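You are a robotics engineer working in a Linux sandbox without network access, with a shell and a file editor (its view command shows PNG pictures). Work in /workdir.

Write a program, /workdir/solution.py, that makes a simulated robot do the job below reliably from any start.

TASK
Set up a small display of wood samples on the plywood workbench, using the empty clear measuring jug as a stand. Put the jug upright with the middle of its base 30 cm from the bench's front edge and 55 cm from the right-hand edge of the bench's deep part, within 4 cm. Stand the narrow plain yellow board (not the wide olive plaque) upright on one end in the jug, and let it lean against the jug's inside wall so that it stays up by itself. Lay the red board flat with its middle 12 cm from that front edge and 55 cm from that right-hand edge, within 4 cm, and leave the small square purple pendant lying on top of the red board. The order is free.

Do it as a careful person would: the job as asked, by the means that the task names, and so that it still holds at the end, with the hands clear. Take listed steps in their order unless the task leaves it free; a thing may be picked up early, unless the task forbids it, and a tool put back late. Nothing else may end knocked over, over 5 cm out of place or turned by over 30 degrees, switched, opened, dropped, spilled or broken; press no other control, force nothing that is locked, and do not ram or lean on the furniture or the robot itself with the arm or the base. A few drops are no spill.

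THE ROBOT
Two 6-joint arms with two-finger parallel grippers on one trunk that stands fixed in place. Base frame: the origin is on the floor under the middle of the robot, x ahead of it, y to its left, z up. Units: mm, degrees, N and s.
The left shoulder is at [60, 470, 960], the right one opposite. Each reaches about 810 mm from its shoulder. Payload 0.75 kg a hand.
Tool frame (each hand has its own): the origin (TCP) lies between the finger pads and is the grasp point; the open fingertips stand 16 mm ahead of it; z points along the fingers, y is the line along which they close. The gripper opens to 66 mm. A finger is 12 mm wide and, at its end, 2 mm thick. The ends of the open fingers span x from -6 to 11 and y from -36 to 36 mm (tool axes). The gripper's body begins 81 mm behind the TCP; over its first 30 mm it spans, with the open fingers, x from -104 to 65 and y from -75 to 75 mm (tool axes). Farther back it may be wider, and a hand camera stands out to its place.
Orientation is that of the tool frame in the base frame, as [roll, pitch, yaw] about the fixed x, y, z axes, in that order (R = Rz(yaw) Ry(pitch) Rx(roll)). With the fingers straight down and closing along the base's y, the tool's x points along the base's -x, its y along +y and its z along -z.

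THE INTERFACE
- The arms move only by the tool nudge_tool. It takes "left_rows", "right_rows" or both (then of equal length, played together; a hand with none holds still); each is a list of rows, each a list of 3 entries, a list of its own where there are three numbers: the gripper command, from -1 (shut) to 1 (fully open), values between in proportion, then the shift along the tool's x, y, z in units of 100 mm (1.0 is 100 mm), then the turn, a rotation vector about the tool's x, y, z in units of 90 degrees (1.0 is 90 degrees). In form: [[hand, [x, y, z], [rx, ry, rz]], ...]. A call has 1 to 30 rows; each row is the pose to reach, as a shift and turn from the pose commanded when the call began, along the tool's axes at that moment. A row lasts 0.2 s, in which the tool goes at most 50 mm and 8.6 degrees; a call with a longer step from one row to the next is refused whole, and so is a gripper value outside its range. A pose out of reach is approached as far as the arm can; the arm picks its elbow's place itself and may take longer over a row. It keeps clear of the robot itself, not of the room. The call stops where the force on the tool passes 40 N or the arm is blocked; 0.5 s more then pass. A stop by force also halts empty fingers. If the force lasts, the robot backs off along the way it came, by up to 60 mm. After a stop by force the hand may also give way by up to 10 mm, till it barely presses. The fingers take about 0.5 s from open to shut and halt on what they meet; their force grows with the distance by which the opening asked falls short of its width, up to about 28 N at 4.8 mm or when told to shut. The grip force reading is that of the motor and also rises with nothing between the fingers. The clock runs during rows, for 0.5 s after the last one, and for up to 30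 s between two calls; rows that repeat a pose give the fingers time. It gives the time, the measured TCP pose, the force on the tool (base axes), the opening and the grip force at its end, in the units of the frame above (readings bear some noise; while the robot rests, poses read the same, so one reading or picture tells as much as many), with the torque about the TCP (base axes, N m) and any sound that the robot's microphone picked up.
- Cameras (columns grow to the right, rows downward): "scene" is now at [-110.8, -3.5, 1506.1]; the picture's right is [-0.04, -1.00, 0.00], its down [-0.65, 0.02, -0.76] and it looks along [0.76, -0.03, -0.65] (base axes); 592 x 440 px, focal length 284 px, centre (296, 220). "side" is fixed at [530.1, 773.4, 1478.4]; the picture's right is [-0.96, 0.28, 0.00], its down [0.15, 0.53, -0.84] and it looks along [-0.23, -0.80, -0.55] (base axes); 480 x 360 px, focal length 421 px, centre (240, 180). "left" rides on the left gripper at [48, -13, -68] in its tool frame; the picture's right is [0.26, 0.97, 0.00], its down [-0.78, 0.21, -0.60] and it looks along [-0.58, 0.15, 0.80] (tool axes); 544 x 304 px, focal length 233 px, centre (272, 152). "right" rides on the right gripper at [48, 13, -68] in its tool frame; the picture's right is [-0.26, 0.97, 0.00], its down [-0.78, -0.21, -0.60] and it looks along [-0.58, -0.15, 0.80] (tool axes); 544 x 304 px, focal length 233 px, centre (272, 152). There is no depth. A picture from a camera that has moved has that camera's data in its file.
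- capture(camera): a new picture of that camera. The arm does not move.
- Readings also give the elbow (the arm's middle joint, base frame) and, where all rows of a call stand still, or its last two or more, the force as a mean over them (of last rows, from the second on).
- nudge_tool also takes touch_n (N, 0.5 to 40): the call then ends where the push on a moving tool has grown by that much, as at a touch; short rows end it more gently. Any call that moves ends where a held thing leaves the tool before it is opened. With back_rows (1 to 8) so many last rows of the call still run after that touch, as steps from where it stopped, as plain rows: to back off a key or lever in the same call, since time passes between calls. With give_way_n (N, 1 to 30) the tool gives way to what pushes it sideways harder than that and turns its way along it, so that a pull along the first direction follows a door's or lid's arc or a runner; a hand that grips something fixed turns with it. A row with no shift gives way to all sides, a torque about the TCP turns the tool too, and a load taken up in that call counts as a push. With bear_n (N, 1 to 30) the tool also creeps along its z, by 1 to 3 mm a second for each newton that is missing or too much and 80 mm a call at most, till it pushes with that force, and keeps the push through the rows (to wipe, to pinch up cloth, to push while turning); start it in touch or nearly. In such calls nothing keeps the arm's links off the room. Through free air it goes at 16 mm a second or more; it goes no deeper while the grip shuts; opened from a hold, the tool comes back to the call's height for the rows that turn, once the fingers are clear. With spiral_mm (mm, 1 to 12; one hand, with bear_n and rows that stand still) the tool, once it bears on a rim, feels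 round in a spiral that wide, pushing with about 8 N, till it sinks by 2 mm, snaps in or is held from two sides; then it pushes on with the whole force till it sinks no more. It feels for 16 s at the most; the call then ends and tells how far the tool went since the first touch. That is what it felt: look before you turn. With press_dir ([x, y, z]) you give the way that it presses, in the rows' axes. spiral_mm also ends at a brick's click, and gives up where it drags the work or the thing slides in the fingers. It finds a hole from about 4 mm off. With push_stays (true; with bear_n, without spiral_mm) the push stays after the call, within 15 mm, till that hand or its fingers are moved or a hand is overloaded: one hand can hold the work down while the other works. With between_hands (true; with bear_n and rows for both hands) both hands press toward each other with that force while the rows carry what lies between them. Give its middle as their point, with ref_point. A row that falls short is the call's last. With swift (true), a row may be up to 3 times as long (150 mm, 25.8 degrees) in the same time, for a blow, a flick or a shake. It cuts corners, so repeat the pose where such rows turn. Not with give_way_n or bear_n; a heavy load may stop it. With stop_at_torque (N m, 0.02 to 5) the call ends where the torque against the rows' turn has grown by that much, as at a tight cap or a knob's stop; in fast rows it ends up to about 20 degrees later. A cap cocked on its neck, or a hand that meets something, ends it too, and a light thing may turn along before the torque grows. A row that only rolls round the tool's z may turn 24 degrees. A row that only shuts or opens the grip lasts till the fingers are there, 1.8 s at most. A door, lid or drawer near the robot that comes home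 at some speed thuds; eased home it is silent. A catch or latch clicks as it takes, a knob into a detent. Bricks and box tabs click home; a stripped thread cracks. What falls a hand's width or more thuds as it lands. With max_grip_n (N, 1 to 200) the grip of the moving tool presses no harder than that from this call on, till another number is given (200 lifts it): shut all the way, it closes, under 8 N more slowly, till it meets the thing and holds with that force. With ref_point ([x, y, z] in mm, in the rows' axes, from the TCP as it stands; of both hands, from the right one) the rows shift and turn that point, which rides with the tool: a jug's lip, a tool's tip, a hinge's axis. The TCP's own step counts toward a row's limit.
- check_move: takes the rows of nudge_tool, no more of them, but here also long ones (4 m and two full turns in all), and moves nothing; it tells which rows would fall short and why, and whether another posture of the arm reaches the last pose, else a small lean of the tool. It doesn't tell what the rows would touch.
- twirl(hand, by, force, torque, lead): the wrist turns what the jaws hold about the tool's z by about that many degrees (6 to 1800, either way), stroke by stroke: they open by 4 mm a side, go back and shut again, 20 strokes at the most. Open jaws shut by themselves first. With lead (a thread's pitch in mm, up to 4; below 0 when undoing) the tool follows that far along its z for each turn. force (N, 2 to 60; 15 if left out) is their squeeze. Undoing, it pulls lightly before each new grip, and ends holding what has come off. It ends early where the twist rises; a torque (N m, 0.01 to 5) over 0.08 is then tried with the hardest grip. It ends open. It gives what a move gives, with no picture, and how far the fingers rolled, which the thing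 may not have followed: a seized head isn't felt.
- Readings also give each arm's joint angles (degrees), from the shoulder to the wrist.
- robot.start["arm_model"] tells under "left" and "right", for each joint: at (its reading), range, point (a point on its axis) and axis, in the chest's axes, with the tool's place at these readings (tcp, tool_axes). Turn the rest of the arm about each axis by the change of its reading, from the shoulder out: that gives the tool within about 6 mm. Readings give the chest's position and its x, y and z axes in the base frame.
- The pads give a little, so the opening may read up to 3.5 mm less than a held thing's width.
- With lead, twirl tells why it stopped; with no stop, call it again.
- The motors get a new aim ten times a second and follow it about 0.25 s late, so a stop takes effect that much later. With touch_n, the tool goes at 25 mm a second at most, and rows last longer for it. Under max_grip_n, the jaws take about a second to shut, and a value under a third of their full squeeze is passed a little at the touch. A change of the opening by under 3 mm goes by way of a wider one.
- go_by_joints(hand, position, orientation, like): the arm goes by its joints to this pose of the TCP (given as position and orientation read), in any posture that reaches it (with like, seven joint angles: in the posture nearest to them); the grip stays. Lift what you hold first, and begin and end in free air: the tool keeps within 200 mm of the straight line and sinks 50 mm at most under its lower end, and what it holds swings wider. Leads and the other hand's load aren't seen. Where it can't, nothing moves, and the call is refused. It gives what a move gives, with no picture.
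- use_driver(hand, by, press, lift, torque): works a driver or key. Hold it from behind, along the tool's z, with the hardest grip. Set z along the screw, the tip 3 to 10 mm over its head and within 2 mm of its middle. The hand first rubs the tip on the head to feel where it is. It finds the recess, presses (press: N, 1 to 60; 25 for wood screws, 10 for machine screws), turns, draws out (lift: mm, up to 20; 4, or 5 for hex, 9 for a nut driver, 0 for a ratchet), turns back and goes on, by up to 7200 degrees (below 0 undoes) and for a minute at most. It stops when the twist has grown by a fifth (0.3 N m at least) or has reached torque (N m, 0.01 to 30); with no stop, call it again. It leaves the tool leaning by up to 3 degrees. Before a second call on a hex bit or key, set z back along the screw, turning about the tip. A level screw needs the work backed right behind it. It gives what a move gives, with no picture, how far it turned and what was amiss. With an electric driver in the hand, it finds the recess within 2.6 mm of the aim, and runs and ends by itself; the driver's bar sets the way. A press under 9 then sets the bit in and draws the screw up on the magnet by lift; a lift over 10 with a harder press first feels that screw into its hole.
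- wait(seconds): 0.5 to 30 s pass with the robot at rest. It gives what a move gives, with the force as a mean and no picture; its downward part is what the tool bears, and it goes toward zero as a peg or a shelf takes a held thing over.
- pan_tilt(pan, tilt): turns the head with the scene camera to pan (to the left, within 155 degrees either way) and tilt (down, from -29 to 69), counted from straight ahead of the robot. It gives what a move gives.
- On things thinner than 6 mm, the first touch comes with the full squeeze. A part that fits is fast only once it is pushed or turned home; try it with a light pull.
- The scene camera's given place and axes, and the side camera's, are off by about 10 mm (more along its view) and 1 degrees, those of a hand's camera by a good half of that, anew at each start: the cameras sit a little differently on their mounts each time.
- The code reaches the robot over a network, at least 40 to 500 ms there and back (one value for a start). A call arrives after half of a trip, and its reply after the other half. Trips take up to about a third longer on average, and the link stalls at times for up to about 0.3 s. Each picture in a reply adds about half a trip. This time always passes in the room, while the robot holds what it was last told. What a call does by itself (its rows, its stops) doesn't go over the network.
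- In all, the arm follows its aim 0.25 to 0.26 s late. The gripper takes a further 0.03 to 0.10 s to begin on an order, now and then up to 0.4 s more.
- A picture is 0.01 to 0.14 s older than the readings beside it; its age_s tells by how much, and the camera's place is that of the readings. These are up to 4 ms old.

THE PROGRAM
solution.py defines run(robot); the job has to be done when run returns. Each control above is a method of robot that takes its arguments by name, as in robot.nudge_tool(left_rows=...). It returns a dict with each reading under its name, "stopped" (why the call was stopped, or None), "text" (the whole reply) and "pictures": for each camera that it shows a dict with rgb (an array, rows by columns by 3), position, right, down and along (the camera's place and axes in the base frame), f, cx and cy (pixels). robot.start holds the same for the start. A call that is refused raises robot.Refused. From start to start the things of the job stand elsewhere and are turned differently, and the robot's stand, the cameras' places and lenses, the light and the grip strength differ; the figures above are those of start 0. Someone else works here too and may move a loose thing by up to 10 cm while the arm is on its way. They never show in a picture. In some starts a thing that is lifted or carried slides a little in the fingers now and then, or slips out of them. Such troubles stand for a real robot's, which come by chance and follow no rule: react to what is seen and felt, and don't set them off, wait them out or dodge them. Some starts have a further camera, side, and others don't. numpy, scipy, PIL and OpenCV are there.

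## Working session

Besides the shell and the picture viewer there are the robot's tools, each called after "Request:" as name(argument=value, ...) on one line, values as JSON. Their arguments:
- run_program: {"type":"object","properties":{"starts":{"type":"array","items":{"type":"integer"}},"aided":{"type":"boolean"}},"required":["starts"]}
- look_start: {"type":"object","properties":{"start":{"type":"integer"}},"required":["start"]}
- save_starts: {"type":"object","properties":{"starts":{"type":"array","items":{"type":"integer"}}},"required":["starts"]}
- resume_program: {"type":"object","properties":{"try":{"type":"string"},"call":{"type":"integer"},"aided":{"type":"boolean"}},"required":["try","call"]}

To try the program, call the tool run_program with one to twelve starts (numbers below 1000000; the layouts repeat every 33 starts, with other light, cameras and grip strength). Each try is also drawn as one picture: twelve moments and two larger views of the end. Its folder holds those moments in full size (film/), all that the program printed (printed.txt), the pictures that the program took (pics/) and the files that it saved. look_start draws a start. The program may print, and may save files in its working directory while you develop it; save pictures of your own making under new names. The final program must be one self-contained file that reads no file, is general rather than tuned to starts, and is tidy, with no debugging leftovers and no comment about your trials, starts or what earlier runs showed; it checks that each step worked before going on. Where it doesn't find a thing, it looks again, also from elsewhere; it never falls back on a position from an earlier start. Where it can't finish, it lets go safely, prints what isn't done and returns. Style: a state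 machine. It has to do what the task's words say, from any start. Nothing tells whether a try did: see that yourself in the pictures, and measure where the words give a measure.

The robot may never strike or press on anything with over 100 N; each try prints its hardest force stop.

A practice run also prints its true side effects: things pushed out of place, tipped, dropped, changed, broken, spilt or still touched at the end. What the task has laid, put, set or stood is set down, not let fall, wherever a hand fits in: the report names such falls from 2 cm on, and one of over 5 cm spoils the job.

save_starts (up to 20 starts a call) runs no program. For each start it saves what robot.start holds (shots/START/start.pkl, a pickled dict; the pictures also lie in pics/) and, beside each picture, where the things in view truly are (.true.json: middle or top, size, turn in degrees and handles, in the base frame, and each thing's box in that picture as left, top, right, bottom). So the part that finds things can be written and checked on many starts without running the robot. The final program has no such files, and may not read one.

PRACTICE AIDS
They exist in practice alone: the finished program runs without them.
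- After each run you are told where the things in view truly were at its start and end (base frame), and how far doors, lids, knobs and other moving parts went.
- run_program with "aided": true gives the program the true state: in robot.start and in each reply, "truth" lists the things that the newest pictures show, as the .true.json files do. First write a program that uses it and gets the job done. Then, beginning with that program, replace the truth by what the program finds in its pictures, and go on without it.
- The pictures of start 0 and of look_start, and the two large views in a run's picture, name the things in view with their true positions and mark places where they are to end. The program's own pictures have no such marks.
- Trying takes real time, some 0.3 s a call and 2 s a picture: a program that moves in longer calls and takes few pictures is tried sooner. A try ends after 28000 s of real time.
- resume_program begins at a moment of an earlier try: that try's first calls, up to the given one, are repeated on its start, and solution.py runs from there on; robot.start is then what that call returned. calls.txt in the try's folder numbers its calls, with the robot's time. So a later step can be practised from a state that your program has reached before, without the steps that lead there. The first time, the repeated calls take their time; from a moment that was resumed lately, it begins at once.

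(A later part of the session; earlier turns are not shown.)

```bash
cd /workdir; cat src/60_arm.py src/70_planner.py
```

```text
# ---------------------------------------------------------------- moving an arm

HOME = np.array([0.0, -19, 91, 0, 108, 0])
BRISK, GENTLE, SLOW = (30.0, 6.0), (16.0, 3.5), (7.0, 2.0)      # mm and degrees a row


class Setback(Exception):
    """A step did not work; the state machine frees the hands, looks again and decides anew."""


class Arm:
    """Leads one soft arm along paths of joint readings, making up for the friction in its joints."""

    def __init__(self, name, rig):
        self.name, self.rig = name, rig
        start = rig.robot.start
        self.links = Linkage(start["arm_model"][name], np.round(start["chest position"], -1))
        read = Pose(Rotation.from_euler("xyz", start[name + "_orientation"], degrees=True).as_matrix(),
                    start[name + "_position"])
        self.eye = Eye(start["pictures"][name], self.links, read)
        self.aim = self.q                       # the joint angles last commanded
        self.grip = 1.0
        self.load = None                        # the thing in the hand

    @property
    def q(self):
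        return np.array(self.rig.readings[self.name + "_joint angles"], float)[JOINTS]

    @property
    def opening(self):
        return self.rig.readings[self.name + "_width"]

    @property
    def pose(self):
        return self.links.true_pose(self.q)

    def friction(self, q):
        """Middle and half width of the band in which each joint comes to rest about its command."""
        out = np.linalg.norm((self.links.chain(q)[1] - self.links.shoulder)[:2]) / 500
        rising = np.array([-0.2, 0.45 * out, -0.25, -0.3, -0.3, -0.45])
        falling = np.array([0.2, 0.4 + 2.4 * out, 0.9, 0.3, 0.3, 0.3])
        return (rising + falling) / 2, (falling - rising) / 2

    def divide(self, path, pace):
        """The path cut into steps no longer than the pace."""
        steps = []
        for a, b in zip(path, path[1:]):
            poses = [self.links.read_pose(a + share * (b - a)) for share in np.linspace(0, 1, 5)]
            longest = max((np.array(p.gap(n)) / pace).max() for p, n in zip(poses, poses[1:]))
            count = max(1, math.ceil(4 * longest))
            steps += [a + (b - a) * k / count for k in range(1, count + 1)]
        return steps

    def send(self, aims, **options):
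        """Command these joint angles, a row each."""
        while aims:
            part, aims = aims[:30], aims[30:]
            base = self.links.read_pose(self.aim).inv()
            moves = [base @ self.links.read_pose(q) for q in part]
            rows = [[self.grip, (move.p / 100).tolist(), (to_rotvec(move.R) / 90).tolist()] for move in moves]
            stopped = self.rig.call("nudge_tool", **{self.name + "_rows": rows}, **options)["stopped"]
            if stopped:
                self.aim = self.q - self.friction(self.q)[0]
                raise Setback(f"the {self.name} arm was stopped: {stopped}")
            self.aim = part[-1]

    def follow(self, path, pace, trust=0.6):
        """Go through these joint readings; up to trust degrees of the present lag are put down to the load."""
        before = self.q
        middle, half = self.friction(before)
        way = np.clip((middle - before + self.aim) / half, -1, 1)
        extra = np.clip(before - self.aim - middle + way * half, -trust, trust)
        aims = [self.aim]
        for q in self.divide([before] + list(path), pace):
            way, before = np.clip(way + (q - before) / 0.1, -1, 1), q
            middle, half = self.friction(q)
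            aims.append(q - middle + way * half - extra)
        self.send(self.divide(aims, (45.0, 8.0)))

    def miss(self, q):
        return self.links.read_pose(self.q).gap(self.links.read_pose(q))

    def settle(self, q, within=1.5):
        """Repeat the approach till the arm is at these readings."""
        for _ in range(4):
            distance, angle = self.miss(q)
            if distance < within and angle < 0.6 * within:
                break
            self.follow([q], SLOW, trust=2.5)

    def set_opening(self, opening):
        self.grip = 2 * opening / FULL_OPENING - 1
        self.send([self.aim])

    def go_home(self):
        """From free air to the rest posture, which also makes the commanded pose known again."""
        home = self.links.read_pose(HOME)
        self.rig.call("go_by_joints", hand=self.name, position=home.p.tolist(),
                      orientation=Rotation.from_matrix(home.R).as_euler("xyz", degrees=True).tolist(),
                      like=np.insert(HOME, 2, 0).tolist())
        self.aim = HOME

    def look(self):
        self.rig.call("wait", seconds=0.5)
        return View(self.rig.picture(self.name), self.eye, self.q, self.opening)


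class Rig:
    """The robot: its latest readings, two arms and the head."""

    def __init__(self, robot):
        self.robot, self.readings = robot, robot.start
        self.arms = [Arm("left", self), Arm("right", self)]
        self.eye = Eye(robot.start["pictures"]["scene"])

    def call(self, control, **arguments):
        try:
            self.readings = getattr(self.robot, control)(**arguments)
        except self.robot.Refused as refusal:
            raise Setback(f"{control} was refused: {refusal}") from refusal
        return self.readings

    def picture(self, camera):
        return self.robot.capture(camera=camera)["pictures"][camera]

    def turn_head(self, pan, tilt):
        self.call("pan_tilt", pan=float(pan), tilt=float(tilt))
        self.call("wait", seconds=0.5)

    def look(self):
        return View(self.picture("scene"), self.eye)

# ---------------------------------------------------------------- planning

Goal = namedtuple("Goal", "pose drop cost")             # drop: the straight way down into the pose, mm
Plan = namedtuple("Plan", "arm grasp goal")
LIFT, BACK_OFF = 25.0, 60.0                             # mm that a thing is lifted, and that the open hand keeps off


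@lru_cache(maxsize=None)
def hand_points(opening):
    """Points on the fingers and on the gripper's body with its camera (tool axes)."""
    depth = np.array([16, 8, 0, -8, -16, -25, -35, -47, -60, -72])
    left, right, back = (np.interp(-depth, [-16, 15, 60, 81], values) for values in
                         ([-3, -12, -27, -30], [10, 16, 25, 30], [3, 15, 33, 36]))
    fingers = [[x, side * (opening / 2 + y), z] for z, a, b, c in zip(depth, left, right, back) for side in (1, -1)
               for x in np.linspace(a, b, 3) for y in np.linspace(0, c, 2 + int(c / 9))]
    body = np.array(list(product(np.linspace(-104, 65, 15), np.linspace(-75, 75, 13), (-81, -96, -111))))
    body = body[(body[:, 2] == -81) | (np.abs(body[:, 1]) == 75) | (np.abs(body[:, 0] + 19.5) > 84)]
    camera = list(product((40, 52, 65), np.linspace(-36, 36, 7), (-60, -72)))
    wrist = around(50.0, np.arange(0, 360, 30), np.arange(-130, -231, -25.0)[:, None])
    return np.array(fingers), np.vstack([body, camera, wrist])


def backed_off(tool):
    """Where the open hand is before it grips at this pose, and after it has let go."""
    return tool.shifted(BACK_OFF * unit(0.6 * UP - tool.R[:, 2]))


class Planner:
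    """Chooses arm, grip and way so that all is within reach and nothing else is touched."""

    def __init__(self, arms, bench, things):
        self.arms, self.bench, self.things = arms, bench, things

    @staticmethod
    def posture(arm, tool):
        """Joint readings for a pose of the tool, away from the limits and from a straight wrist, or None."""
        q = arm.links.readings_for(tool)
        return q if arm.links.margin(q) > 3 and q[4] > 14 and abs(q[3]) < 140 else None

    def strain(self, arm, *tools):
        """How awkward the worst of these poses is; infinite if one is out of reach."""
        worst = 0.0
        for tool in tools:
            q = self.posture(arm, tool)
            if q is None:
                return math.inf
            worst = max(worst, (max(0, 20 - arm.links.margin(q)) / 11) ** 2 + (max(0, 35 - q[4]) / 14) ** 2 + (q[3] / 130) ** 2)
        return worst

    def line(self, arm, start, end):
        """Joint readings along the straight way between two poses, or None."""
        count = 1 + int(max(np.array(start.gap(end)) / (12, 6)))
        path = [self.posture(arm, start.toward(end, k / count)) for k in range(count + 1)]
        if any(q is None for q in path) or np.abs(np.diff(path, axis=0)).max() > 25:
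            return None
        return path

    def clearance(self, points, but=()):
        """The least distance of these points from the things."""
        return min([thing.distance(points).min() for thing in self.things if thing.pose and thing not in but] + [200.0])

    def crowding(self, tool, opening, thing, pose, drop=0.0):
        """How tight it is for the hand around the thing at this pose, and on the way; infinite if it would touch."""
        fingers, body = hand_points(opening)
        if tool(body)[:, 2].min() < self.bench.z + 18:
            return math.inf
        stops = [tool, tool.toward(backed_off(tool), 0.4), backed_off(tool), tool.raised(drop / 4), tool.raised(drop)]
        base = pose(thing.skin)[:, 2].min()
        beneath = [other for other in self.things if other.pose and other.pose(other.skin)[:, 2].max() < base + 3]
        room = min(self.clearance(np.vstack([stop(fingers) for stop in stops]), [thing] + beneath),
                   self.clearance(np.vstack([stop(body) for stop in stops]), [thing]) - 6,
                   thing.distance((thing.pose @ pose.inv() @ tool)(body)).min())
        return math.inf if room < 3.5 else (max(0, 18 - room) / 7) ** 2

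    def pick_cost(self, arm, thing, pose, grasp):
        tool = pose @ grasp.hold
        cost = grasp.cost + self.strain(arm, tool, tool.raised(LIFT), backed_off(tool))
        return cost if cost == math.inf else cost + self.crowding(tool, grasp.opening, thing, pose, LIFT)

    def best_goal(self, arm, thing, hold, opening, goals, start=None, bound=math.inf):
        """The cheapest goal for this hold, and its cost; a long way round for the wrist from start counts too."""
        options = []
        for goal in goals:
            tool = goal.pose @ hold
            cost = goal.cost + self.strain(arm, tool, tool.raised(goal.drop), backed_off(tool))
            if cost < bound:
                turn = 0 if start is None else np.abs(self.posture(arm, tool) - start)[3:].sum()
                options.append((cost + (turn / 300) ** 2, goal))
        best = None
        for cost, goal in sorted(options, key=lambda option: option[0]):
            if cost < bound:
                tool = goal.pose @ hold
                cost += self.crowding(tool, opening, thing, goal.pose, goal.drop)
                if cost < bound and self.line(arm, tool.raised(goal.drop), tool):
                    best, bound = goal, cost
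        return best, bound

    def transfer(self, thing, grasps, goals):
        """The cheapest plan that takes the thing to one of the goals, or None, and its cost."""
        pose, best, bound = thing.pose, None, math.inf
        picks = [(self.pick_cost(arm, thing, pose, grasp), arm, grasp) for arm in self.arms for grasp in grasps]
        for cost, arm, grasp in sorted(picks, key=lambda pick: pick[0]):
            if cost < bound:
                goal, more = self.best_goal(arm, thing, grasp.hold, grasp.opening, goals,
                                            self.posture(arm, pose @ grasp.hold), bound - cost)
                if goal:
                    best, bound = Plan(arm, grasp, goal), cost + more
        return best, bound

    def relay(self, thing, grasps, goals, spots):
        """A plan that takes the thing to one of the spots from which it can reach a goal, and the cost of both legs."""
        onward = [(self.best_goal(arm, thing, grasp.hold, grasp.opening, goals)[1] + grasp.cost, arm, grasp)
                  for arm in self.arms for grasp in grasps]
        onward = sorted((leg for leg in onward if leg[0] < math.inf), key=lambda leg: leg[0])[:5]
        halts = [spot._replace(cost=spot.cost + cost + self.pick_cost(arm, thing, spot.pose, grasp._replace(cost=0)))
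                 for spot in spots for cost, arm, grasp in onward]
        return self.transfer(thing, thing.grasps(), sorted(halts, key=lambda halt: halt.cost)[:250])

    def lifted(self, arm, q, by):
        """The posture with the hand so much higher, drawn in if the arm is too short for that, or None."""
        tool = arm.links.true_pose(q)
        inward = unit((arm.links.shoulder - tool.p + 200 * tool.R[:, 2]) * [1, 1, 0])
        for drawn in range(0, 200, 10):
            higher = arm.links.readings_for(tool.raised(by).shifted(inward * drawn), q)
            if arm.links.margin(higher) > 1 and higher[4] > 8 and np.abs(higher - q).max() < 100:
                return higher
        return None

    def route(self, arm, start, end, hold=None):
        """A free way between two postures, as low as the things allow, or None; hold is that on the arm's load."""
        points = np.vstack(hand_points(round(arm.opening)) + ((hold.inv()(arm.load.skin),) if arm.load else ()))
        count = 3 + int(np.abs(end - start).max() / 4)
        direct = list(np.linspace(start, end, count))
        lows = np.array([arm.links.true_pose(q)(points)[:, 2].min() - self.bench.z for q in direct])
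        ends = [arm.links.true_pose(q)(points) for q in (start, end)]
        rooms = [self.clearance(cloud, [arm.load]) for cloud in ends]

        def free(q):
            cloud = arm.links.true_pose(q)(points)
            gone = [np.linalg.norm((cloud - there)[:, :2], axis=1).max() for there in ends]
            return self.clearance(cloud, [arm.load]) > min(20, *(room - 2 + 0.2 * far for room, far in zip(rooms, gone)))

        for cruise in ((25, 45, 80, 150, 200) if arm.load else (70, 150, 200)):
            rises = np.maximum(np.maximum(np.linspace(lows[0], lows[-1], count), cruise) - lows, 0)
            steps = ([(start, by) for by in np.arange(0, rises[0], 15)] + list(zip(direct, rises))
                     + [(end, by) for by in np.arange(0, rises[-1], 15)[::-1]])
            path = [q if by < 1 else self.lifted(arm, q, by) for q, by in steps]
            if all(q is not None and free(q) for q in path) and np.abs(np.diff(path, axis=0)).max() < 40:
                return path
        return None

    def viewpoints(self, target, distance):
        """Arms and postures from which a hand's camera sees the target over the fingers, the easiest first."""
        options = []
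        for arm, lean, spin in product(self.arms, (0, 20, 40, 55), (0, 45, -45, 90, -90)):
            R = rot_z(heading(target - arm.links.shoulder)) @ rot_y(-lean) @ rot_z(spin) @ FINGERS_DOWN
            camera = arm.eye.in_tool()
            tool = Pose(R, target - R @ (camera.pose.p + distance * unit(camera.rays(camera.centre - [0, 65]))))
            cost = self.strain(arm, tool) + (lean / 25) ** 2 + (spin / 100) ** 2
            cloud = tool(np.vstack(hand_points(FULL_OPENING)))
            if cost < math.inf and cloud[:, 2].min() > self.bench.z + 60 and self.clearance(cloud) > 35:
                options.append((cost, arm, self.posture(arm, tool)))
        return [option[1:] for option in sorted(options, key=lambda option: option[0])]
```

```bash
cd /workdir; cat src/75_display.py src/80_job.py; cat dev/rec.py
```

```text
# ---------------------------------------------------------------- the display that is asked for

class Display:
    """The four things, where they are to go, and whether they are there."""

    JUG_SPOT, RED_SPOT = (300.0, 550.0), (120.0, 550.0)         # from the front edge and from the right-hand edge
    LEAN, SIDEWAYS = 13.0, 3.0                                  # of the yellow board when it is let go, degrees

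    def __init__(self, bench):
        self.bench, self.jug = bench, Jug()
        self.yellow, self.red, self.pendant = make_slabs()
        self.things = [self.jug, self.yellow, self.red, self.pendant]

    def off_spot(self, thing, spot):
        return np.linalg.norm((thing.pose.p - self.bench.spot(*spot))[:2])

    def in_jug(self, pose):
        """Whether the yellow board at this pose stands on one end in the jug."""
        foot = self.jug.pose.inv()(pose([-80 * np.sign(pose.R[2, 0]), 0, 0]))
        return abs(pose.R[2, 0]) > 0.85 and np.linalg.norm(foot[:2]) < 36 and foot[2] < 25

    def on_red(self, pose):
        middle = self.red.pose.inv()(pose.p)
        return pose.p[2] > self.red.pose.p[2] + 6 and abs(middle[0]) < 55 and abs(middle[1]) < 17

    def is_done(self, thing):
        if thing.pose is None:
            return False
        if thing is self.jug:
            return self.off_spot(thing, self.JUG_SPOT) < 28
        if thing is self.yellow:
            return self.jug.pose is not None and self.in_jug(thing.pose)
        if thing is self.red:
            return self.off_spot(thing, self.RED_SPOT) < 28 and abs(thing.pose.R[2, 2]) > 0.98
        return self.red.pose is not None and self.on_red(thing.pose)

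    def flat_on(self, thing, place, turn):
        """The thing's pose at a place, the same side up as now."""
        if thing is self.jug:
            return Pose(rot_z(turn), place)
        return thing.resting(rot_z(turn) @ max(thing.rests, key=lambda rest: rest[2] @ thing.pose.R[2]), place)

    def leaning(self, azimuth, face):
        """The yellow board on its narrow end in the jug, its top just short of the rim at this azimuth."""
        board, jug = self.yellow, self.jug
        R = rot_z(azimuth) @ rot_y(self.LEAN) @ rot_z(0 if face > 0 else 180) @ rot_y(90) @ rot_z(-self.SIDEWAYS)
        pose = board.resting(R, jug.pose.p + UP * jug.FLOOR)
        points, toward = pose(board.skin) - jug.pose.p, rot_z(azimuth)[:, 0]
        at_rim = points[np.abs(points[:, 2] - jug.HEIGHT + 3) < 4]
        ahead, aside = at_rim @ toward, at_rim @ np.cross(UP, toward)
        centring = -(aside.max() + aside.min()) / 2
        room = np.sqrt((jug.radius(jug.HEIGHT) - 4.5) ** 2 - (aside + centring) ** 2) - ahead
        return pose.shifted(room.min() * toward + centring * np.cross(UP, toward))

    def goals(self, thing):
        bench = self.bench
        if thing is self.jug:                                   # its handle best points away from the robot
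            return [Goal(Pose(rot_z(turn), bench.spot(*self.JUG_SPOT)), LIFT, (turn / 120) ** 2) for turn in range(-140, 141, 10)]
        if thing is self.yellow:
            return [Goal(self.leaning(azimuth, face), self.jug.HEIGHT + 15, 0.0)
                    for azimuth in range(0, 360, 10) for face in (1, -1)]
        if thing is self.red:                                   # it best lies along the front edge
            return [Goal(self.flat_on(thing, bench.spot(*self.RED_SPOT), bench.turn + turn), LIFT, math.cos(math.radians(turn)) ** 2)
                    for turn in range(0, 360, 10)]
        top = self.red.pose.p + UP * self.red.thickness / 2
        return [Goal(self.flat_on(thing, top, turn), LIFT, 0.0) for turn in range(0, 360, 15)]

    def grasps(self, thing):
        """The grips with which a thing can be brought to its goal: the yellow board is taken at its wide end."""
        if thing is self.yellow:
            return thing.grasps(stations=(-60,), leans=(0, 10, -10, 20, -20, 30, -30, 38, -38))
        return thing.grasps()

    def in_the_way(self, thing, goal):
        """The other things that are too near to this goal, but for those that belong there."""
        belongs = {self.yellow: self.jug, self.pendant: self.red}.get(thing)
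        points = np.vstack([goal.pose(thing.skin), goal.pose.raised(8)(thing.skin)])
        return [other for other in self.things if other.pose and other is not thing and other is not belongs
                and (other.distance(points).min() < 12 or np.linalg.norm((other.pose.p - goal.pose.p)[:2]) < 40)]

    def spots(self, thing):
        """Free places on the bench for a thing meanwhile, clear of the display's own places; the nearer the better."""
        found, kept = [], [self.bench.spot(*self.JUG_SPOT), self.bench.spot(*self.RED_SPOT)]
        others = [other for other in self.things if other.pose and other is not thing]
        for back, left, turn in product(range(70, 321, 60), range(100, 901, 70), range(0, 360, 30)):
            pose = self.flat_on(thing, self.bench.spot(back, left), turn)
            points = pose(thing.skin)
            if (self.bench.bears(points, 25).all() and all(other.distance(points).min() > 45 for other in others)
                    and all(np.linalg.norm((points - place)[:, :2], axis=1).min() > 70 for place in kept)):
                found.append(Goal(pose, LIFT, (np.linalg.norm((pose.p - thing.pose.p)[:2]) / 300) ** 2))
        return found

# ---------------------------------------------------------------- the state machine

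# Postures from which a hand's camera sees the middle of the bench; between them they turn every joint.
SURVEY = np.array([[20, -7, 100, 55, 65, 20], [20, 28, 50, 50, 95, 120], [55, 38, 30, -15, 60, 150],
                   [55, 32, 35, -30, 90, 100], [45, 2, 80, 0, 85, 0], [60, 37, 35, -55, 95, -95],
                   [35, -22, 115, -20, 35, -100], [30, 31, 35, 30, 90, -140]], float)
HEAD_AIMS = ((-3, 50), (-20, 54), (14, 44))
SEEN = 0.6                              # the likeness from which a thing counts as seen
MOST_SETBACKS, MOST_ROUNDS = 16, 30


class Job:
    """Each state is a method that does one step, checks it, and returns the next state."""

    def __init__(self, robot):
        self.rig = Rig(robot)
        self.bench = self.display = self.planner = None
        self.thing = self.arm = self.grasp = self.goal = self.goals = self.hold = None
        self.setbacks = self.rounds = 0

    def run(self):
        state = self.get_ready
        while state:
            try:
                state = state()
            except Setback as setback:
                print(f"{state.__name__}: {setback}")
                self.setbacks += 1
                state = self.recover if self.setbacks <= MOST_SETBACKS + 3 else None
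        self.report()

    def report(self):
        if self.display is None:
            print("Not done: nothing was moved, as the bench could not be measured.")
            return
        left = [thing.name for thing in self.display.things if not self.display.is_done(thing)]
        print("Not done: " + ", ".join(left) if left else "The display is set up.")

    # ------------------------------------------------------------ states: getting to know the place

    def get_ready(self):
        for arm in self.rig.arms:
            arm.go_home()
        for aim in HEAD_AIMS:
            self.rig.turn_head(*aim)
            self.bench = Bench.find(self.rig.look(), BENCH_HEIGHT)
            if self.bench:
                return self.calibrate
        return None

    def calibrate(self):
        views = []
        for shift in ([0, 0, 0, 0, 0, 0], [-6, -2, 0, 8, 5, 10]):
            for arm in self.rig.arms:
                for q in SURVEY + shift:
                    arm.follow([q], BRISK)
                    views.append(arm.look())
                arm.follow([HOME], BRISK)
            views.append(self.rig.look())
            mounted = [arm.eye.fit_mount([view.rgb for view in views if view.eye is arm.eye]) for arm in self.rig.arms]
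            if all(mounted) and Calibration(views, self.bench).run():
                break
        else:
            return None
        self.bench = Bench.find(views[-1], self.bench.z)
        if self.bench is None:
            raise Setback("the bench's edges are not clear")
        for eye in {view.eye for view in views}:
            eye.wood = self.bench.colour([view for view in views if view.eye is eye])
        self.display = Display(self.bench)
        self.planner = Planner(self.rig.arms, self.bench, self.display.things)
        return self.take_stock

    def take_stock(self):
        """With both arms at rest, see where everything is and take up the first thing that is not in its place."""
        view = self.rig.look()
        for thing in self.display.things:
            if not self.spot(thing, [view]):
                self.search(thing)
        self.rounds += 1
        to_do = [thing for thing in self.display.things if not self.display.is_done(thing)]
        if not to_do or self.rounds > MOST_ROUNDS or self.setbacks > MOST_SETBACKS:
            return None
        self.thing = to_do[0]
        if self.thing.pose is None:
            raise Setback(f"the {self.thing.name} is nowhere to be seen")
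        return self.choose

    # ------------------------------------------------------------ states: moving one thing

    def choose(self):
        """Look at the thing from near by, and plan its move, or that of what is in its way."""
        display, planner, thing = self.display, self.planner, self.thing
        self.examine(thing)
        if display.is_done(thing):
            return self.withdraw
        blocked = [(display.in_the_way(thing, goal), goal) for goal in display.goals(thing)]
        self.goals = [goal for others, goal in blocked if not others]
        if self.goals:
            grasps = display.grasps(thing)
            plan, cost = planner.transfer(thing, grasps, self.goals)
            if cost > 8:
                spots = display.spots(thing)
                relay, relay_cost = planner.relay(thing, grasps, self.goals, spots)
                if relay_cost + 3 < cost:
                    plan, self.goals = relay, [relay.goal] + [spot._replace(cost=spot.cost + 50) for spot in spots]
        else:
            thing = self.thing = min((others for others, _ in blocked), key=len)[0]
            self.examine(thing)
            self.goals = display.spots(thing)
            plan, _ = planner.transfer(thing, thing.grasps(), self.goals)
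        if plan is None:
            raise Setback(f"there is no way to move the {thing.name}")
        self.use(plan.arm)
        self.grasp, self.goal = plan.grasp, plan.goal
        return self.approach

    def approach(self):
        arm, thing = self.arm, self.thing
        self.travel(backed_off(thing.pose @ self.grasp.hold))
        self.confirm(thing, 15)
        arm.set_opening(self.grasp.opening)
        return self.grip

    def grip(self):
        arm, thing = self.arm, self.thing
        tool = thing.pose @ self.grasp.hold
        self.go_straight(tool.toward(backed_off(tool), 0.5), SLOW, within=1.2)
        self.confirm(thing, 6)
        tool = thing.pose @ self.grasp.hold
        self.go_straight(tool, SLOW, within=1.5)
        if arm.pose.gap(tool)[0] > 5:
            raise Setback(f"the fingers did not get around the {thing.name}")
        arm.set_opening(0.0)
        arm.load, self.hold = thing, thing.pose.inv() @ arm.pose
        self.check_grip()
        return self.lift

    def lift(self):
        self.go_straight(self.arm.pose.raised(LIFT), SLOW)
        self.see_hold()
        return self.carry

    def carry(self):
        arm, thing = self.arm, self.thing
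        self.goal, _ = self.planner.best_goal(arm, thing, self.hold, self.grasp.opening, self.goals, arm.q)
        if self.goal is None:
            raise Setback(f"the {thing.name} cannot be set down as it is held")
        self.travel((self.goal.pose @ self.hold).raised(self.goal.drop))
        before = self.hold
        self.see_hold()
        distance, angle = self.hold.gap(before)
        return self.carry if distance > 4 or angle > 4 else self.lower

    def lower(self):
        tool = self.goal.pose @ self.hold
        self.go_straight(tool.raised(self.goal.drop), SLOW, within=2)
        self.go_straight(tool.raised(8), SLOW, within=1.2)
        self.check_grip()
        self.go_straight(tool.raised(-1.5), SLOW)
        if self.arm.pose.p[2] > tool.p[2] + 7:
            raise Setback(f"the {self.thing.name} does not go down all the way")
        return self.release

    def release(self):
        arm, thing = self.arm, self.thing
        thing.pose = self.goal.pose.shifted((arm.pose @ self.hold.inv()).p - self.goal.pose.p) 
        thing.pose.p[2] = self.goal.pose.p[2]
        arm.load = None
        arm.set_opening(self.grasp.opening)
        self.go_straight(backed_off(arm.pose), SLOW)
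        arm.set_opening(FULL_OPENING)
        self.spot(thing, [arm.look()])
        return self.withdraw

    def withdraw(self):
        self.use(None)
        return self.take_stock

    def recover(self):
        """Free the hand: a thing that it still holds is set down on a free spot."""
        arm = self.arm
        if self.planner is None:
            return self.get_ready
        if arm and arm.load and arm.opening >= self.grasp.widths[0]:
            self.goals = self.display.spots(arm.load)
            return self.carry
        if arm:
            arm.load = None
            arm.set_opening(max(self.grasp.opening if self.grasp else 0, arm.opening))
            higher = self.planner.lifted(arm, arm.q, 50)
            if higher is not None:
                arm.follow([higher], SLOW)
            arm.set_opening(FULL_OPENING)
        return self.withdraw

    # ------------------------------------------------------------ moving

    def use(self, arm):
        """Work with this arm from now on; the other one goes to rest."""
        if self.arm and self.arm is not arm:
            self.go_to(HOME)
            self.arm.go_home()
        self.arm = arm

    def go_to(self, q):
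        arm = self.arm
        path = self.planner.route(arm, arm.q, q, self.hold)
        if path is None:
            raise Setback("there is no free way for the hand")
        arm.follow(path, GENTLE if arm.load else BRISK)

    def travel(self, tool):
        q = self.planner.posture(self.arm, tool)
        if q is None:
            raise Setback("the place is out of reach")
        self.go_to(q)

    def go_straight(self, tool, pace, within=None):
        arm = self.arm
        start = arm.pose
        count = 1 + int(start.gap(tool)[0] / 10)
        path = [arm.links.readings_for(start.toward(tool, (k + 1) / count), arm.q) for k in range(count)]
        if any(arm.links.margin(q) < -5 or q is None for q in path):
            raise Setback("the straight way is out of reach")
        arm.follow(path, pace)
        if within:
            arm.settle(path[-1], within)

    # ------------------------------------------------------------ looking

    def spot(self, thing, views):
        """Find a thing in these views, first where it was last; tell whether it was seen."""
        display, bench = self.display, self.bench
        if thing.pose:
            standing = thing is display.yellow and display.is_done(thing)
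            pose = thing.fit(views, thing.pose, LOOSE if standing else LYING)
            if thing.likeness(views[:1], pose) > (0.45 if standing else 0.72):
                if views[0].eye.links or pose.gap(thing.pose)[0] > 7:
                    thing.pose = pose
                return True
        tries = [thing.find(views, bench, near=thing.pose.p)] if thing.pose else []
        if thing is display.pendant and display.red.pose:
            pose, likeness = thing.find(views, bench, display.red.thickness, display.red.pose.p)
            tries += [(pose, likeness + 0.1)] if display.red.distance(pose.raised(-8).p) < 0 else []
        if not any(likeness > SEEN for _, likeness in tries) and not (views[0].eye.links and thing.pose):
            tries.append(thing.find(views, bench))
        pose, likeness = max(tries, key=lambda entry: entry[1])
        if likeness > SEEN:
            thing.pose = pose
        return likeness > SEEN

    def search(self, thing):
        """Look for a thing that the head does not see with the hands' cameras, along the bench."""
        places = [thing.pose.p] if thing.pose else []
        for place in places + [self.bench.spot(back, left) for left, back in product((600, 850, 350, 130), (130, 330))]:
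            if self.look_from_near(place, 330):
                if self.spot(thing, [self.arm.look()]):
                    break
                thing.pose = None
        self.use(None)

    def look_from_near(self, place, distance, choice=0):
        options = self.planner.viewpoints(place, distance)
        if options:
            arm, q = options[choice % len(options)]
            self.use(arm)
            self.go_to(q)
        return bool(options)

    def examine(self, thing):
        """Measure a thing with a hand's camera: which way round and which side up it lies."""
        display = self.display
        for choice in (0, 3, 6):
            if self.look_from_near(thing.pose.p, 300 if thing is display.jug else 250, choice + self.setbacks % 3):
                views = [self.arm.look(), self.rig.look()]
                level = display.red.thickness if thing is display.pendant and display.is_done(thing) else 0.0
                pose, likeness = thing.find(views, self.bench, level, thing.pose.p)
                if likeness > SEEN:
                    thing.pose = pose
                    if views[0].shows(pose(thing.skin)).mean() > 0.55:
                        return
        thing.pose = None
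        raise Setback(f"the {thing.name} is not where the head saw it")

    def confirm(self, thing, tolerance):
        """Measure the thing from where the hand is; it has to be where it was."""
        views = [self.arm.look()]
        pose = thing.fit(views, thing.pose, LYING)
        if thing.likeness(views, pose) < SEEN or pose.gap(thing.pose)[0] > tolerance:
            raise Setback(f"the {thing.name} is no longer where it was")
        thing.pose = pose

    def check_grip(self):
        low, high = self.grasp.widths
        if not low <= self.arm.opening <= high:
            raise Setback(f"the {self.thing.name} is not in the fingers (they are {self.arm.opening:.0f} mm apart)")

    def see_hold(self):
        """Measure how the thing sits in the hand."""
        arm, thing = self.arm, self.thing
        views = [arm.look()]
        self.check_grip()
        pose = thing.fit(views, arm.pose @ self.hold.inv(), GRIPPED, pivot=arm.pose @ Pose(p=PAD))
        if thing.likeness(views, pose) > 0.5:
            self.hold = pose.inv() @ arm.pose


def run(robot):
    Job(robot).run()

# ======== development recorder
import pickle as _pk, time as _tm, traceback as _tb
np.set_printoptions(precision=1,suppress=True,linewidth=220)
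_LOG=[]; _ST={'job':None,'truth':{},'n':0}
def _ps(p):
    if p is None: return 'None'
    return f'{p.p} yaw {heading(p.R[:,0]):.0f} up {np.round(p.R[2],2).tolist()}'
def _wrap(cls,name,after=None,before=None):
    f=getattr(cls,name)
    def g(self,*a,**k):
        if before: before(self,*a,**k)
        r=f(self,*a,**k)
        if after: after(r,self,*a,**k)
        return r
    g.__name__=name; setattr(cls,name,g)
class _Rob:
    def __init__(s,r): s._r=r; s.start=r.start; s.Refused=r.Refused
    def __getattr__(s,n):
        f=getattr(s._r,n)
        def g(**k):
            r=f(**k); _ST['n']+=1
            if r.get('truth'): _ST['truth']={t['name'].split()[0]:t for t in r['truth']}
            if r.get('stopped'): print('   STOP',_ST['n'],r['stopped'])
            return r
        return g
def _state(name):
    def b(j): print(f'[{_ST["n"]} t{j.rig.readings["time"]:.0f}] {name}',j.thing.name if j.thing and name in('choose','recover') else '')
    return b
for _n in ('choose','grip','carry','lower','release','recover','take_stock'): _wrap(Job,_n,before=_state(_n))
def _view(v,self,*a):
    j=_ST['job']; v.n=_ST['n']
    if j.display: _LOG.append(dict(n=v.n,view=v,truth=dict(_ST['truth']),poses={t.name:t.pose for t in j.display.things},hold=j.hold,load=j.arm and j.arm.load and j.arm.load.name,bench=j.bench))
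_wrap(Arm,'look',after=_view); _wrap(Rig,'look',after=_view)
_K={'jug':'measuring','yellow board':'yellow','red board':'red','pendant':'purple'}
def _tr(th):
    t=_ST['truth'].get(_K[th.name])
    if not t: return ''
    return f'TRUE {t["centre"]} yaw {t["yaw"]} tilt {t["tilt"]}'
def _lk(r,th,views,pose): _ST['lk']=r; _LOG.append(dict(fit=th.name,n=getattr(views[0],'n',0),pose=pose,lk=r))
_wrap(Slab,'likeness',after=_lk); _wrap(Jug,'likeness',after=_lk)
def _sp(r,j,th,views):
    if VERB or not r or _ST['lk']<.75: print('   spot',th.name,views[0].n,r,f'{_ST["lk"]:.2f}',_ps(th.pose),_tr(th))
_wrap(Job,'spot',after=_sp)
_wrap(Job,'examine',after=lambda r,j,th:print('   examine',j.arm.name,f'{_ST["lk"]:.2f}',_ps(th.pose),_tr(th)))
_wrap(Job,'confirm',after=lambda r,j,th,tol:VERB and print('   confirm',f'{_ST["lk"]:.2f}',_ps(th.pose),_tr(th)))
_wrap(Job,'choose',after=lambda r,j:r.__name__=='approach' and print('   plan',j.thing.name,j.arm.name,'hold',j.grasp.hold.p,j.grasp.hold.R[:,2].round(2).tolist(),'goal',_ps(j.goal.pose)))
def _sh(r,j):
    d=j.grasp.hold.inv()@j.hold
    print('   hold',f'{_ST["lk"]:.2f} w {j.arm.opening}',d.p,to_rotvec(d.R),'est',_ps(j.arm.pose@j.hold.inv()),_tr(j.thing))
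_wrap(Job,'see_hold',after=_sh)
def _gs(r,j,tool,*a,**k):
    if VERB>1: print('   straight',j.arm.pose.p-tool.p,to_rotvec(j.arm.pose.R@tool.R.T),j.rig.readings[j.arm.name+'_force'])
_wrap(Job,'go_straight',after=_gs)
def run(robot):
    j=_ST['job']=Job(_Rob(robot))
    try: j.run()
    except Exception: print(_tb.format_exc())
    finally:
        P=lambda p:None if p is None else (p.R,p.p)
        out=[]
        for e in _LOG:
            if 'view' in e:
                v=e['view']; E=v.eye; c=v.camera()
                out.append(dict(n=e['n'],rgb=v.rgb,cam=P(c.pose),f=c.f,centre=c.centre,hand=E.links is not None,in_tool=P(E.in_tool().pose) if E.links else None,opening=v.opening,wood=E.wood,truth=e['truth'],poses={k:P(p) for k,p in e['poses'].items()},hold=P(e['hold']),load=e['load'],bench=(e['bench'].corner,e['bench'].turn,e['bench'].z)))
            else: out.append(dict(e,pose=P(e['pose'])))
        _pk.dump(out,open('log.pkl','wb'))
```

```bash
cd /workdir; ls runs/006_start0; cut -c1-260 runs/006_start0/printed.txt | head -150
```

```text
calls.txt
film
film.png
log.pkl
pics
printed.txt
solution.py
[58 t94] take_stock 
   spot jug 59 True 1.62 [478.4 271.  899.6] yaw -91 up [0.0, -0.0, 1.0] TRUE [480.0, 256.0, 962.0] yaw -90.0 tilt 0
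   spot yellow board 59 True 0.79 [344.8  72.2 909.1] yaw 56 up [-0.0, 0.0, 1.0] TRUE [343.0, 71.0, 909.0] yaw 56.0 tilt 0
   spot red board 59 True 0.83 [ 353.  -270.7  907.6] yaw -156 up [0.0, -0.0, 1.0] TRUE [350.0, -268.0, 908.0] yaw -154.0 tilt 0
   spot pendant 59 True 0.89 [347.7 345.9 903.6] yaw 9 up [-0.0, 0.0, 1.0] TRUE [349.0, 345.0, 904.0] yaw -126.0 tilt 0
[59 t94] choose jug
   examine left 1.96 [478.7 271.6 899.6] yaw -90 up [-0.0, -0.0, 1.0] TRUE [480.0, 256.0, 962.0] yaw -90.0 tilt 0
   plan jug left hold [-19.5 -44.7 117. ] [0.03, 0.09, -1.0] goal [526.1 166.1 899.6] yaw -70 up [0.0, 0.0, 1.0]
   confirm 1.08 [479.  271.4 899.6] yaw -90 up [-0.0, -0.0, 1.0] TRUE [480.0, 256.0, 962.0] yaw -90.0 tilt 0
[67 t138] grip 
   straight [0.1 0.6 0.8] [ 0.1  0.  -0.1] [-11.1, 6.0, -9.0]
   confirm 1.04 [478.5 270.5 899.6] yaw -89 up [-0.0, -0.0, 1.0] TRUE [480.0, 256.0, 962.0] yaw -90.0 tilt 0
   straight [-0.5  1.1  0.5] [0.2 0.1 0. ] [3.6, -0.5, 7.2]
   straight [-1.5 -0.8 -0.9] [-0.1  0.3 -0.1] [-1.3, 0.5, -10.7]
   hold 0.22 w 3.1 [-0.4  0.2 -0.6] [ 0.  -0.2 -0.1] est [476.4 269.5 924.9] yaw -89 up [0.0, -0.0, 1.0] TRUE [477.0, 253.0, 988.0] yaw -95.0 tilt 2
[77 t149] carry 
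   hold 0.29 w 3.1 [-0.4  0.2 -0.6] [ 0.  -0.2 -0.1] est [525.  167.5 923.6] yaw -70 up [-0.0, -0.0, 1.0] TRUE [529.0, 150.0, 988.0] yaw -75.0 tilt 2
[80 t154] lower 
   straight [-0.8 -1.2 -1.2] [ 0.1  0.3 -0.2] [-13.8, 10.8, -9.1]
   straight [-0.3  0.  -0.9] [-0.  -0.   0.1] [23.8, -18.5, 7.0]
   straight [-0.1  0.6  2.2] [-0.2 -0.1  0.1] [23.1, -17.9, 7.9]
[84 t158] release 
   straight [-0.2  0.9  0.9] [-0.  -0.2 -0.2] [-22.4, 17.7, -14.9]
   spot jug 89 True 0.99 [528.6 163.2 899.6] yaw -72 up [-0.0, -0.0, 1.0] TRUE [531.0, 148.0, 962.0] yaw -78.0 tilt 0
[92 t175] take_stock 
   spot jug 93 True 1.51 [528.6 163.2 899.6] yaw -72 up [-0.0, -0.0, 1.0] TRUE [531.0, 148.0, 962.0] yaw -78.0 tilt 0
   spot yellow board 93 True 0.92 [344.8  72.2 909.1] yaw 56 up [-0.0, 0.0, 1.0] TRUE [343.0, 71.0, 909.0] yaw 56.0 tilt 0
   spot red board 93 True 0.93 [ 353.  -270.7  907.6] yaw -156 up [0.0, -0.0, 1.0] TRUE [350.0, -268.0, 908.0] yaw -154.0 tilt 0
   spot pendant 93 True 0.89 [347.7 345.9 903.6] yaw 9 up [-0.0, 0.0, 1.0] TRUE [349.0, 345.0, 904.0] yaw -126.0 tilt 0
[93 t175] choose yellow board
   examine left 0.68 [342.6  71.4 909.1] yaw 56 up [0.0, 0.0, 1.0] TRUE [343.0, 71.0, 909.0] yaw 56.0 tilt 0
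   plan yellow board left hold [-57.9  -2.2  10.5] [0.17, 0.0, -0.98] goal [528.8 145.  984.1] yaw 77 up [-0.97, -0.05, 0.22]
   confirm 0.95 [343.   71.6 909.1] yaw 56 up [-0.0, 0.0, 1.0] TRUE [343.0, 71.0, 909.0] yaw 56.0 tilt 0
[102 t194] grip 
   straight [ 0.6 -0.2  0.4] [-0.2 -0.2 -0.1] [-5.6, 9.6, -1.3]
   confirm 0.94 [342.7  71.9 909.1] yaw 56 up [-0.0, -0.0, 1.0] TRUE [343.0, 71.0, 909.0] yaw 56.0 tilt 0
   straight [-0.4  0.3  1.1] [-0.3  0.2  0.1] [1.8, -5.7, 5.4]
   straight [-0.3  0.4 -1.7] [ 0.1  0.4 -0.1] [-0.4, 2.3, -10.5]
   hold 0.92 w 50.0 [ -0.7   0.1 -14.1] [ 0.3  0.3 -0.1] est [342.7  74.  920.2] yaw 56 up [-0.0, 0.01, 1.0] TRUE [342.0, 72.0, 922.0] yaw 56.0 tilt 1
[114 t207] carry 
   STOP 115 stopped in row 9 (left hand): the held thing left the tool; the commanded pose is now the measured one
carry: the left arm was stopped: stopped in row 9 (left hand): the held thing left the tool; the commanded pose is now the measured one
[115 t210] recover yellow board
[121 t223] take_stock 
   spot jug 122 True 1.52 [528.6 163.2 899.6] yaw -72 up [-0.0, -0.0, 1.0] TRUE [531.0, 148.0, 962.0] yaw -78.0 tilt 0
   spot yellow board 122 True 0.93 [342.7  71.9 909.1] yaw 56 up [-0.0, -0.0, 1.0] TRUE [338.0, 67.0, 909.0] yaw 56.0 tilt 0
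   spot red board 122 True 0.93 [ 353.  -270.7  907.6] yaw -156 up [0.0, -0.0, 1.0] TRUE [350.0, -268.0, 908.0] yaw -154.0 tilt 0
   spot pendant 122 True 0.89 [347.7 345.9 903.6] yaw 9 up [-0.0, 0.0, 1.0] TRUE [349.0, 345.0, 904.0] yaw -126.0 tilt 0
[122 t223] choose yellow board
   examine left 0.64 [337.5  67.1 909.1] yaw 56 up [-0.0, 0.0, 1.0] TRUE [338.0, 67.0, 909.0] yaw 56.0 tilt 0
   plan yellow board left hold [-57.9  -2.2  10.5] [0.17, 0.0, -0.98] goal [528.8 145.  984.1] yaw 77 up [-0.97, -0.05, 0.22]
   confirm 0.95 [337.6  67.  909.1] yaw 55 up [-0.0, -0.0, 1.0] TRUE [338.0, 67.0, 909.0] yaw 56.0 tilt 0
[130 t239] grip 
   straight [-0.4  0.  -0.4] [-0.   0.3  0.2] [-3.0, 4.2, 2.0]
   confirm 0.94 [337.4  67.2 909.1] yaw 56 up [-0.0, -0.0, 1.0] TRUE [338.0, 67.0, 909.0] yaw 56.0 tilt 0
   straight [1.4 0.5 0.3] [0.1 0.  0.2] [2.2, -6.4, 6.6]
   straight [ 0.7  0.1 -1.9] [ 0.3 -0.1 -0.4] [-1.0, 3.0, -10.8]
   hold 0.93 w 50.1 [ 0.2 -0.1 -1.6] [0.4 0.4 0.1] est [340.5  68.1 932.3] yaw 56 up [0.01, 0.0, 1.0] TRUE [340.0, 66.0, 935.0] yaw 56.0 tilt 0
[140 t250] carry 
   hold 0.99 w 50.1 [-0.  -0.2 -2.5] [0.1 0.4 0.4] est [ 530.   145.6 1120.2] yaw 79 up [-0.97, -0.04, 0.23] TRUE [531.0, 147.0, 1122.0] yaw 79.0 tilt 77
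[144 t263] lower 
   straight [-0.2 -0.2 -0.6] [-0.1  0.  -0.1] [3.5, -1.3, 5.6]
   straight [0.2 0.1 0.8] [ 0.2 -0.3 -0.2] [-10.9, 5.1, -6.1]
   straight [-0.3 -0.7 -1.4] [-0.  -0.3  0. ] [0.2, -0.3, 3.8]
[150 t274] release 
   straight [ 0.5  1.4 -0.1] [-0.  -0.  -0.2] [-1.6, -0.9, -8.8]
   spot yellow board 155 True 0.98 [517.  155.7 975.7] yaw 12 up [-0.98, -0.21, 0.01] TRUE [518.0, 157.0, 979.0] yaw 9.0 tilt 90
[157 t287] take_stock 
   spot jug 158 True 1.19 [528.6 163.2 899.6] yaw -72 up [-0.0, -0.0, 1.0] TRUE [531.0, 148.0, 962.0] yaw -78.0 tilt 0
   spot yellow board 158 True 0.60 [517.  155.7 975.7] yaw 12 up [-0.98, -0.21, 0.01] TRUE [518.0, 157.0, 979.0] yaw 9.0 tilt 90
   spot red board 158 True 0.92 [ 353.  -270.7  907.6] yaw -156 up [0.0, -0.0, 1.0] TRUE [350.0, -268.0, 908.0] yaw -154.0 tilt 0
   spot pendant 158 True 0.90 [347.7 345.9 903.6] yaw 9 up [-0.0, 0.0, 1.0] TRUE [349.0, 345.0, 904.0] yaw -126.0 tilt 0
[158 t287] choose red board
   examine right 0.57 [ 351.3 -271.1  907.6] yaw -155 up [0.0, 0.0, 1.0] TRUE [350.0, -268.0, 908.0] yaw -154.0 tilt 0
   plan red board right hold [-23.1  -3.6   9.4] [0.5, 0.03, -0.87] goal [346.1 164.5 907.6] yaw 50 up [0.0, 0.0, 1.0]
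   confirm 0.97 [ 349.9 -270.8  907.6] yaw -156 up [0.0, 0.0, 1.0] TRUE [350.0, -268.0, 908.0] yaw -154.0 tilt 0
[166 t300] grip 
   straight [ 0.1  0.5 -0.5] [0.3 0.  0.2] [-8.3, -5.0, 1.6]
   confirm 0.96 [ 350.  -270.8  907.6] yaw -156 up [0.0, -0.0, 1.0] TRUE [350.0, -268.0, 908.0] yaw -154.0 tilt 0
   straight [1.  0.3 0.8] [ 0.3 -0.4  0.2] [1.8, 1.6, 5.0]
   straight [1.6 0.5 0.2] [ 0.   0.  -0.2] [-3.0, -0.8, -10.0]
   hold 0.99 w 53.3 [ 0.7  0.3 -0.3] [ 0.8 -0.8  0.4] est [ 353.1 -270.   933. ] yaw -156 up [0.01, -0.02, 1.0] TRUE [352.0, -268.0, 934.0] yaw -155.0 tilt 0
[179 t314] carry 
   hold 0.99 w 53.3 [ 1.1  0.3 -0.4] [ 0.9 -1.   0.4] est [343.9 165.5 930.4] yaw 51 up [-0.0, -0.01, 1.0] TRUE [348.0, 162.0, 930.0] yaw 52.0 tilt 1
[185 t336] lower 
   straight [ 0.  -0.4 -0.6] [-0.1  0.  -0.2] [9.2, 23.1, 0.3]
   STOP 191 stopped in row 4 (right hand): the force on the tool passed its limit at 40 N (the readings are from after the stop); the commanded pose is now the measured one
lower: the right arm was stopped: stopped in row 4 (right hand): the force on the tool passed its limit at 40 N (the readings are from after the stop); the commanded pose is now the measured one
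[191 t342] recover red board
[191 t342] carry 
   STOP 192 stopped in row 5 (right hand): the force on the tool passed its limit at 40 N (the readings are from after the stop); the commanded pose is now the measured one
carry: the right arm was stopped: stopped in row 5 (right hand): the force on the tool passed its limit at 40 N (the readings are from after the stop); the commanded pose is now the measured one
[192 t344] recover red board
[192 t344] carry 
   hold 0.99 w 52.9 [-2.6  0.3 -2.6] [ 0.3  1.1 -0. ] est [ 365.9 -284.4  924.3] yaw -0 up [-0.04, 0.0, 1.0] TRUE [364.0, -288.0, 925.0] yaw 1.0 tilt 3
[196 t356] carry 
   hold 0.99 w 52.9 [-2.7  0.2 -2.7] [ 0.2  1.2 -0.1] est [ 360.2 -284.8  927.8] yaw 0 up [-0.0, -0.0, 1.0] TRUE [358.0, -288.0, 928.0] yaw 1.0 tilt 0
[199 t359] lower 
   straight [-0.2  0.7 -0.3] [ 0.1 -0.1 -0. ] [1.1, 0.0, -12.1]
   straight [0.8 1.9 0.8] [ 0.5 -0.1  0.2] [-1.3, 0.8, -9.6]
   straight [2.5 2.2 1.1] [ 0.6 -0.9 -0. ] [-2.2, -0.4, 14.3]
[207 t367] release 
   straight [-0.8  1.8 -7.4] [-0.7  0.8  0.2] [1.3, -1.0, -11.2]
   spot red board 212 True 0.99 [ 363.  -283.5  907.6] yaw -0 up [0.0, -0.0, 1.0] TRUE [361.0, -287.0, 908.0] yaw 1.0 tilt 0
[215 t386] take_stock 
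   spot jug 216 True 1.18 [528.6 163.2 899.6] yaw -72 up [-0.0, -0.0, 1.0] TRUE [531.0, 148.0, 962.0] yaw -78.0 tilt 0
   spot yellow board 216 True 0.55 [517.  155.7 975.7] yaw 12 up [-0.98, -0.21, 0.01] TRUE [518.0, 157.0, 979.0] yaw 9.0 tilt 90
   spot red board 216 True 0.92 [ 363.  -283.5  907.6] yaw -0 up [0.0, -0.0, 1.0] TRUE [361.0, -287.0, 908.0] yaw 1.0 tilt 0
   spot pendant 216 True 0.89 [347.7 345.9 903.6] yaw 9 up [-0.0, 0.0, 1.0] TRUE [349.0, 345.0, 904.0] yaw -126.0 tilt 0
[216 t386] choose red board
   examine right 0.50 [ 360.5 -284.7  907.6] yaw 0 up [-0.0, -0.0, 1.0] TRUE [361.0, -287.0, 908.0] yaw 1.0 tilt 0
   plan red board right hold [-23.1  -3.6   9.4] [0.5, 0.03, -0.87] goal [346.1 164.5 907.6] yaw 50 up [0.0, 0.0, 1.0]
   confirm 0.99 [ 362.9 -282.9  907.6] yaw -0 up [-0.0, 0.0, 1.0] TRUE [361.0, -287.0, 908.0] yaw 1.0 tilt 0
[225 t404] grip 
   straight [0.5 0.4 0.7] [ 0.1 -0.1 -0.2] [1.4, -0.3, -9.9]
   confirm 0.99 [ 362.6 -282.6  907.6] yaw 0 up [-0.0, 0.0, 1.0] TRUE [361.0, -287.0, 908.0] yaw 1.0 tilt 0
   straight [-0.6  0.7  1.1] [ 0.3 -0.1  0.1] [0.5, 1.6, 7.7]
   straight [ 0.1 -1.8 -2.4] [-0.4  0.4 -0.6] [1.3, -0.7, -12.5]
   hold 0.99 w 53.4 [ 0.1  0.2 -1.2] [ 0.2 -0.1 -0.2] est [ 363.5 -283.3  931. ] yaw -1 up [-0.0, -0.0, 1.0] TRUE [361.0, -287.0, 932.0] yaw 0.0 tilt 0
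[235 t416] carry 
   hold 0.99 w 53.0 [ 1.   0.3 -1.3] [ 0.8 -0.7  0.1] est [343.1 164.6 931.9] yaw 51 up [0.01, -0.01, 1.0] TRUE [346.0, 162.0, 932.0] yaw 52.0 tilt 1
[239 t428] lower 
   straight [-0.2  0.9 -1.3] [-0.4  0.3 -0.3] [-13.6, -31.4, -6.3]
   STOP 242 stopped in row 3 (right hand): the force on the tool passed its limit at 40 N (the readings are from after the stop); the commanded pose is now the measured one
lower: the right arm was stopped: stopped in row 3 (right hand): the force on the tool passed its limit at 40 N (the readings are from after the stop); the commanded pose is now the measured one
[242 t431] recover red board
[242 t431] carry 
   hold 0.98 w 53.3 [ 0.4  0.3 -1.3] [ 0.3 -1.  -0.1] est [ 361.  -286.3  925.4] yaw 0 up [-0.0, 0.0, 1.0] TRUE [359.0, -290.0, 926.0] yaw 1.0 tilt 0
[246 t444] lower 
   straight [-0.3  0.2 -0.1] [-0.1 -0.1  0.1] [1.1, -1.9, -13.0]
   straight [-0.3  0.5 -0.1] [ 0.4  0.  -0.2] [1.8, -0.2, -11.6]
   straight [1.7 0.5 1.2] [ 0.5 -0.8 -0.5] [0.2, 3.9, 15.7]
[254 t452] release 
   straight [-0.9  1.6 -7.2] [-0.6  0.8  0.4] [1.1, -0.8, -11.2]
   spot red board 259 True 0.99 [ 362.  -284.5  907.6] yaw -0 up [0.0, 0.0, 1.0] TRUE [360.0, -288.0, 908.0] yaw 1.0 tilt 0
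[262 t470] take_stock 
   spot jug 263 True 1.15 [528.6 163.2 899.6] yaw -72 up [-0.0, -0.0, 1.0] TRUE [531.0, 148.0, 962.0] yaw -78.0 tilt 0
   spot yellow board 263 True 0.54 [517.  155.7 975.7] yaw 12 up [-0.98, -0.21, 0.01] TRUE [518.0, 157.0, 979.0] yaw 9.0 tilt 90
   spot red board 263 True 0.92 [ 362.  -284.5  907.6] yaw -0 up [0.0, 0.0, 1.0] TRUE [360.0, -288.0, 908.0] yaw 1.0 tilt 0
   spot pendant 263 True 0.90 [347.7 345.9 903.6] yaw 9 up [-0.0, 0.0, 1.0] TRUE [349.0, 345.0, 904.0] yaw -126.0 tilt 0
[263 t470] choose red board
   examine right 0.55 [ 361.1 -287.   907.6] yaw -0 up [-0.0, 0.0, 1.0] TRUE [360.0, -288.0, 908.0] yaw 1.0 tilt 0
   plan red board right hold [-23.1  -3.6   9.4] [0.5, 0.03, -0.87] goal [346.1 164.5 907.6] yaw 50 up [0.0, 0.0, 1.0]
   confirm 0.99 [ 362.2 -284.7  907.6] yaw -0 up [-0.0, 0.0, 1.0] TRUE [360.0, -288.0, 908.0] yaw 1.0 tilt 0
[271 t486] grip 
   straight [ 0.2 -0.2  1. ] [-0.  -0.3 -0.2] [-0.6, 1.7, 7.8]
   confirm 0.99 [ 362.  -284.8  907.6] yaw -0 up [-0.0, 0.0, 1.0] TRUE [360.0, -288.0, 908.0] yaw 1.0 tilt 0
   straight [-1.  -0.3 -0. ] [-0.1 -0.2 -0.2] [0.2, 2.5, 7.6]
   STOP 277 stopped in row 6 (right hand): the held thing left the tool; the commanded pose is now the measured one
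lift: the right arm was stopped: stopped in row 6 (right hand): the held thing left the tool; the commanded pose is now the measured one
```

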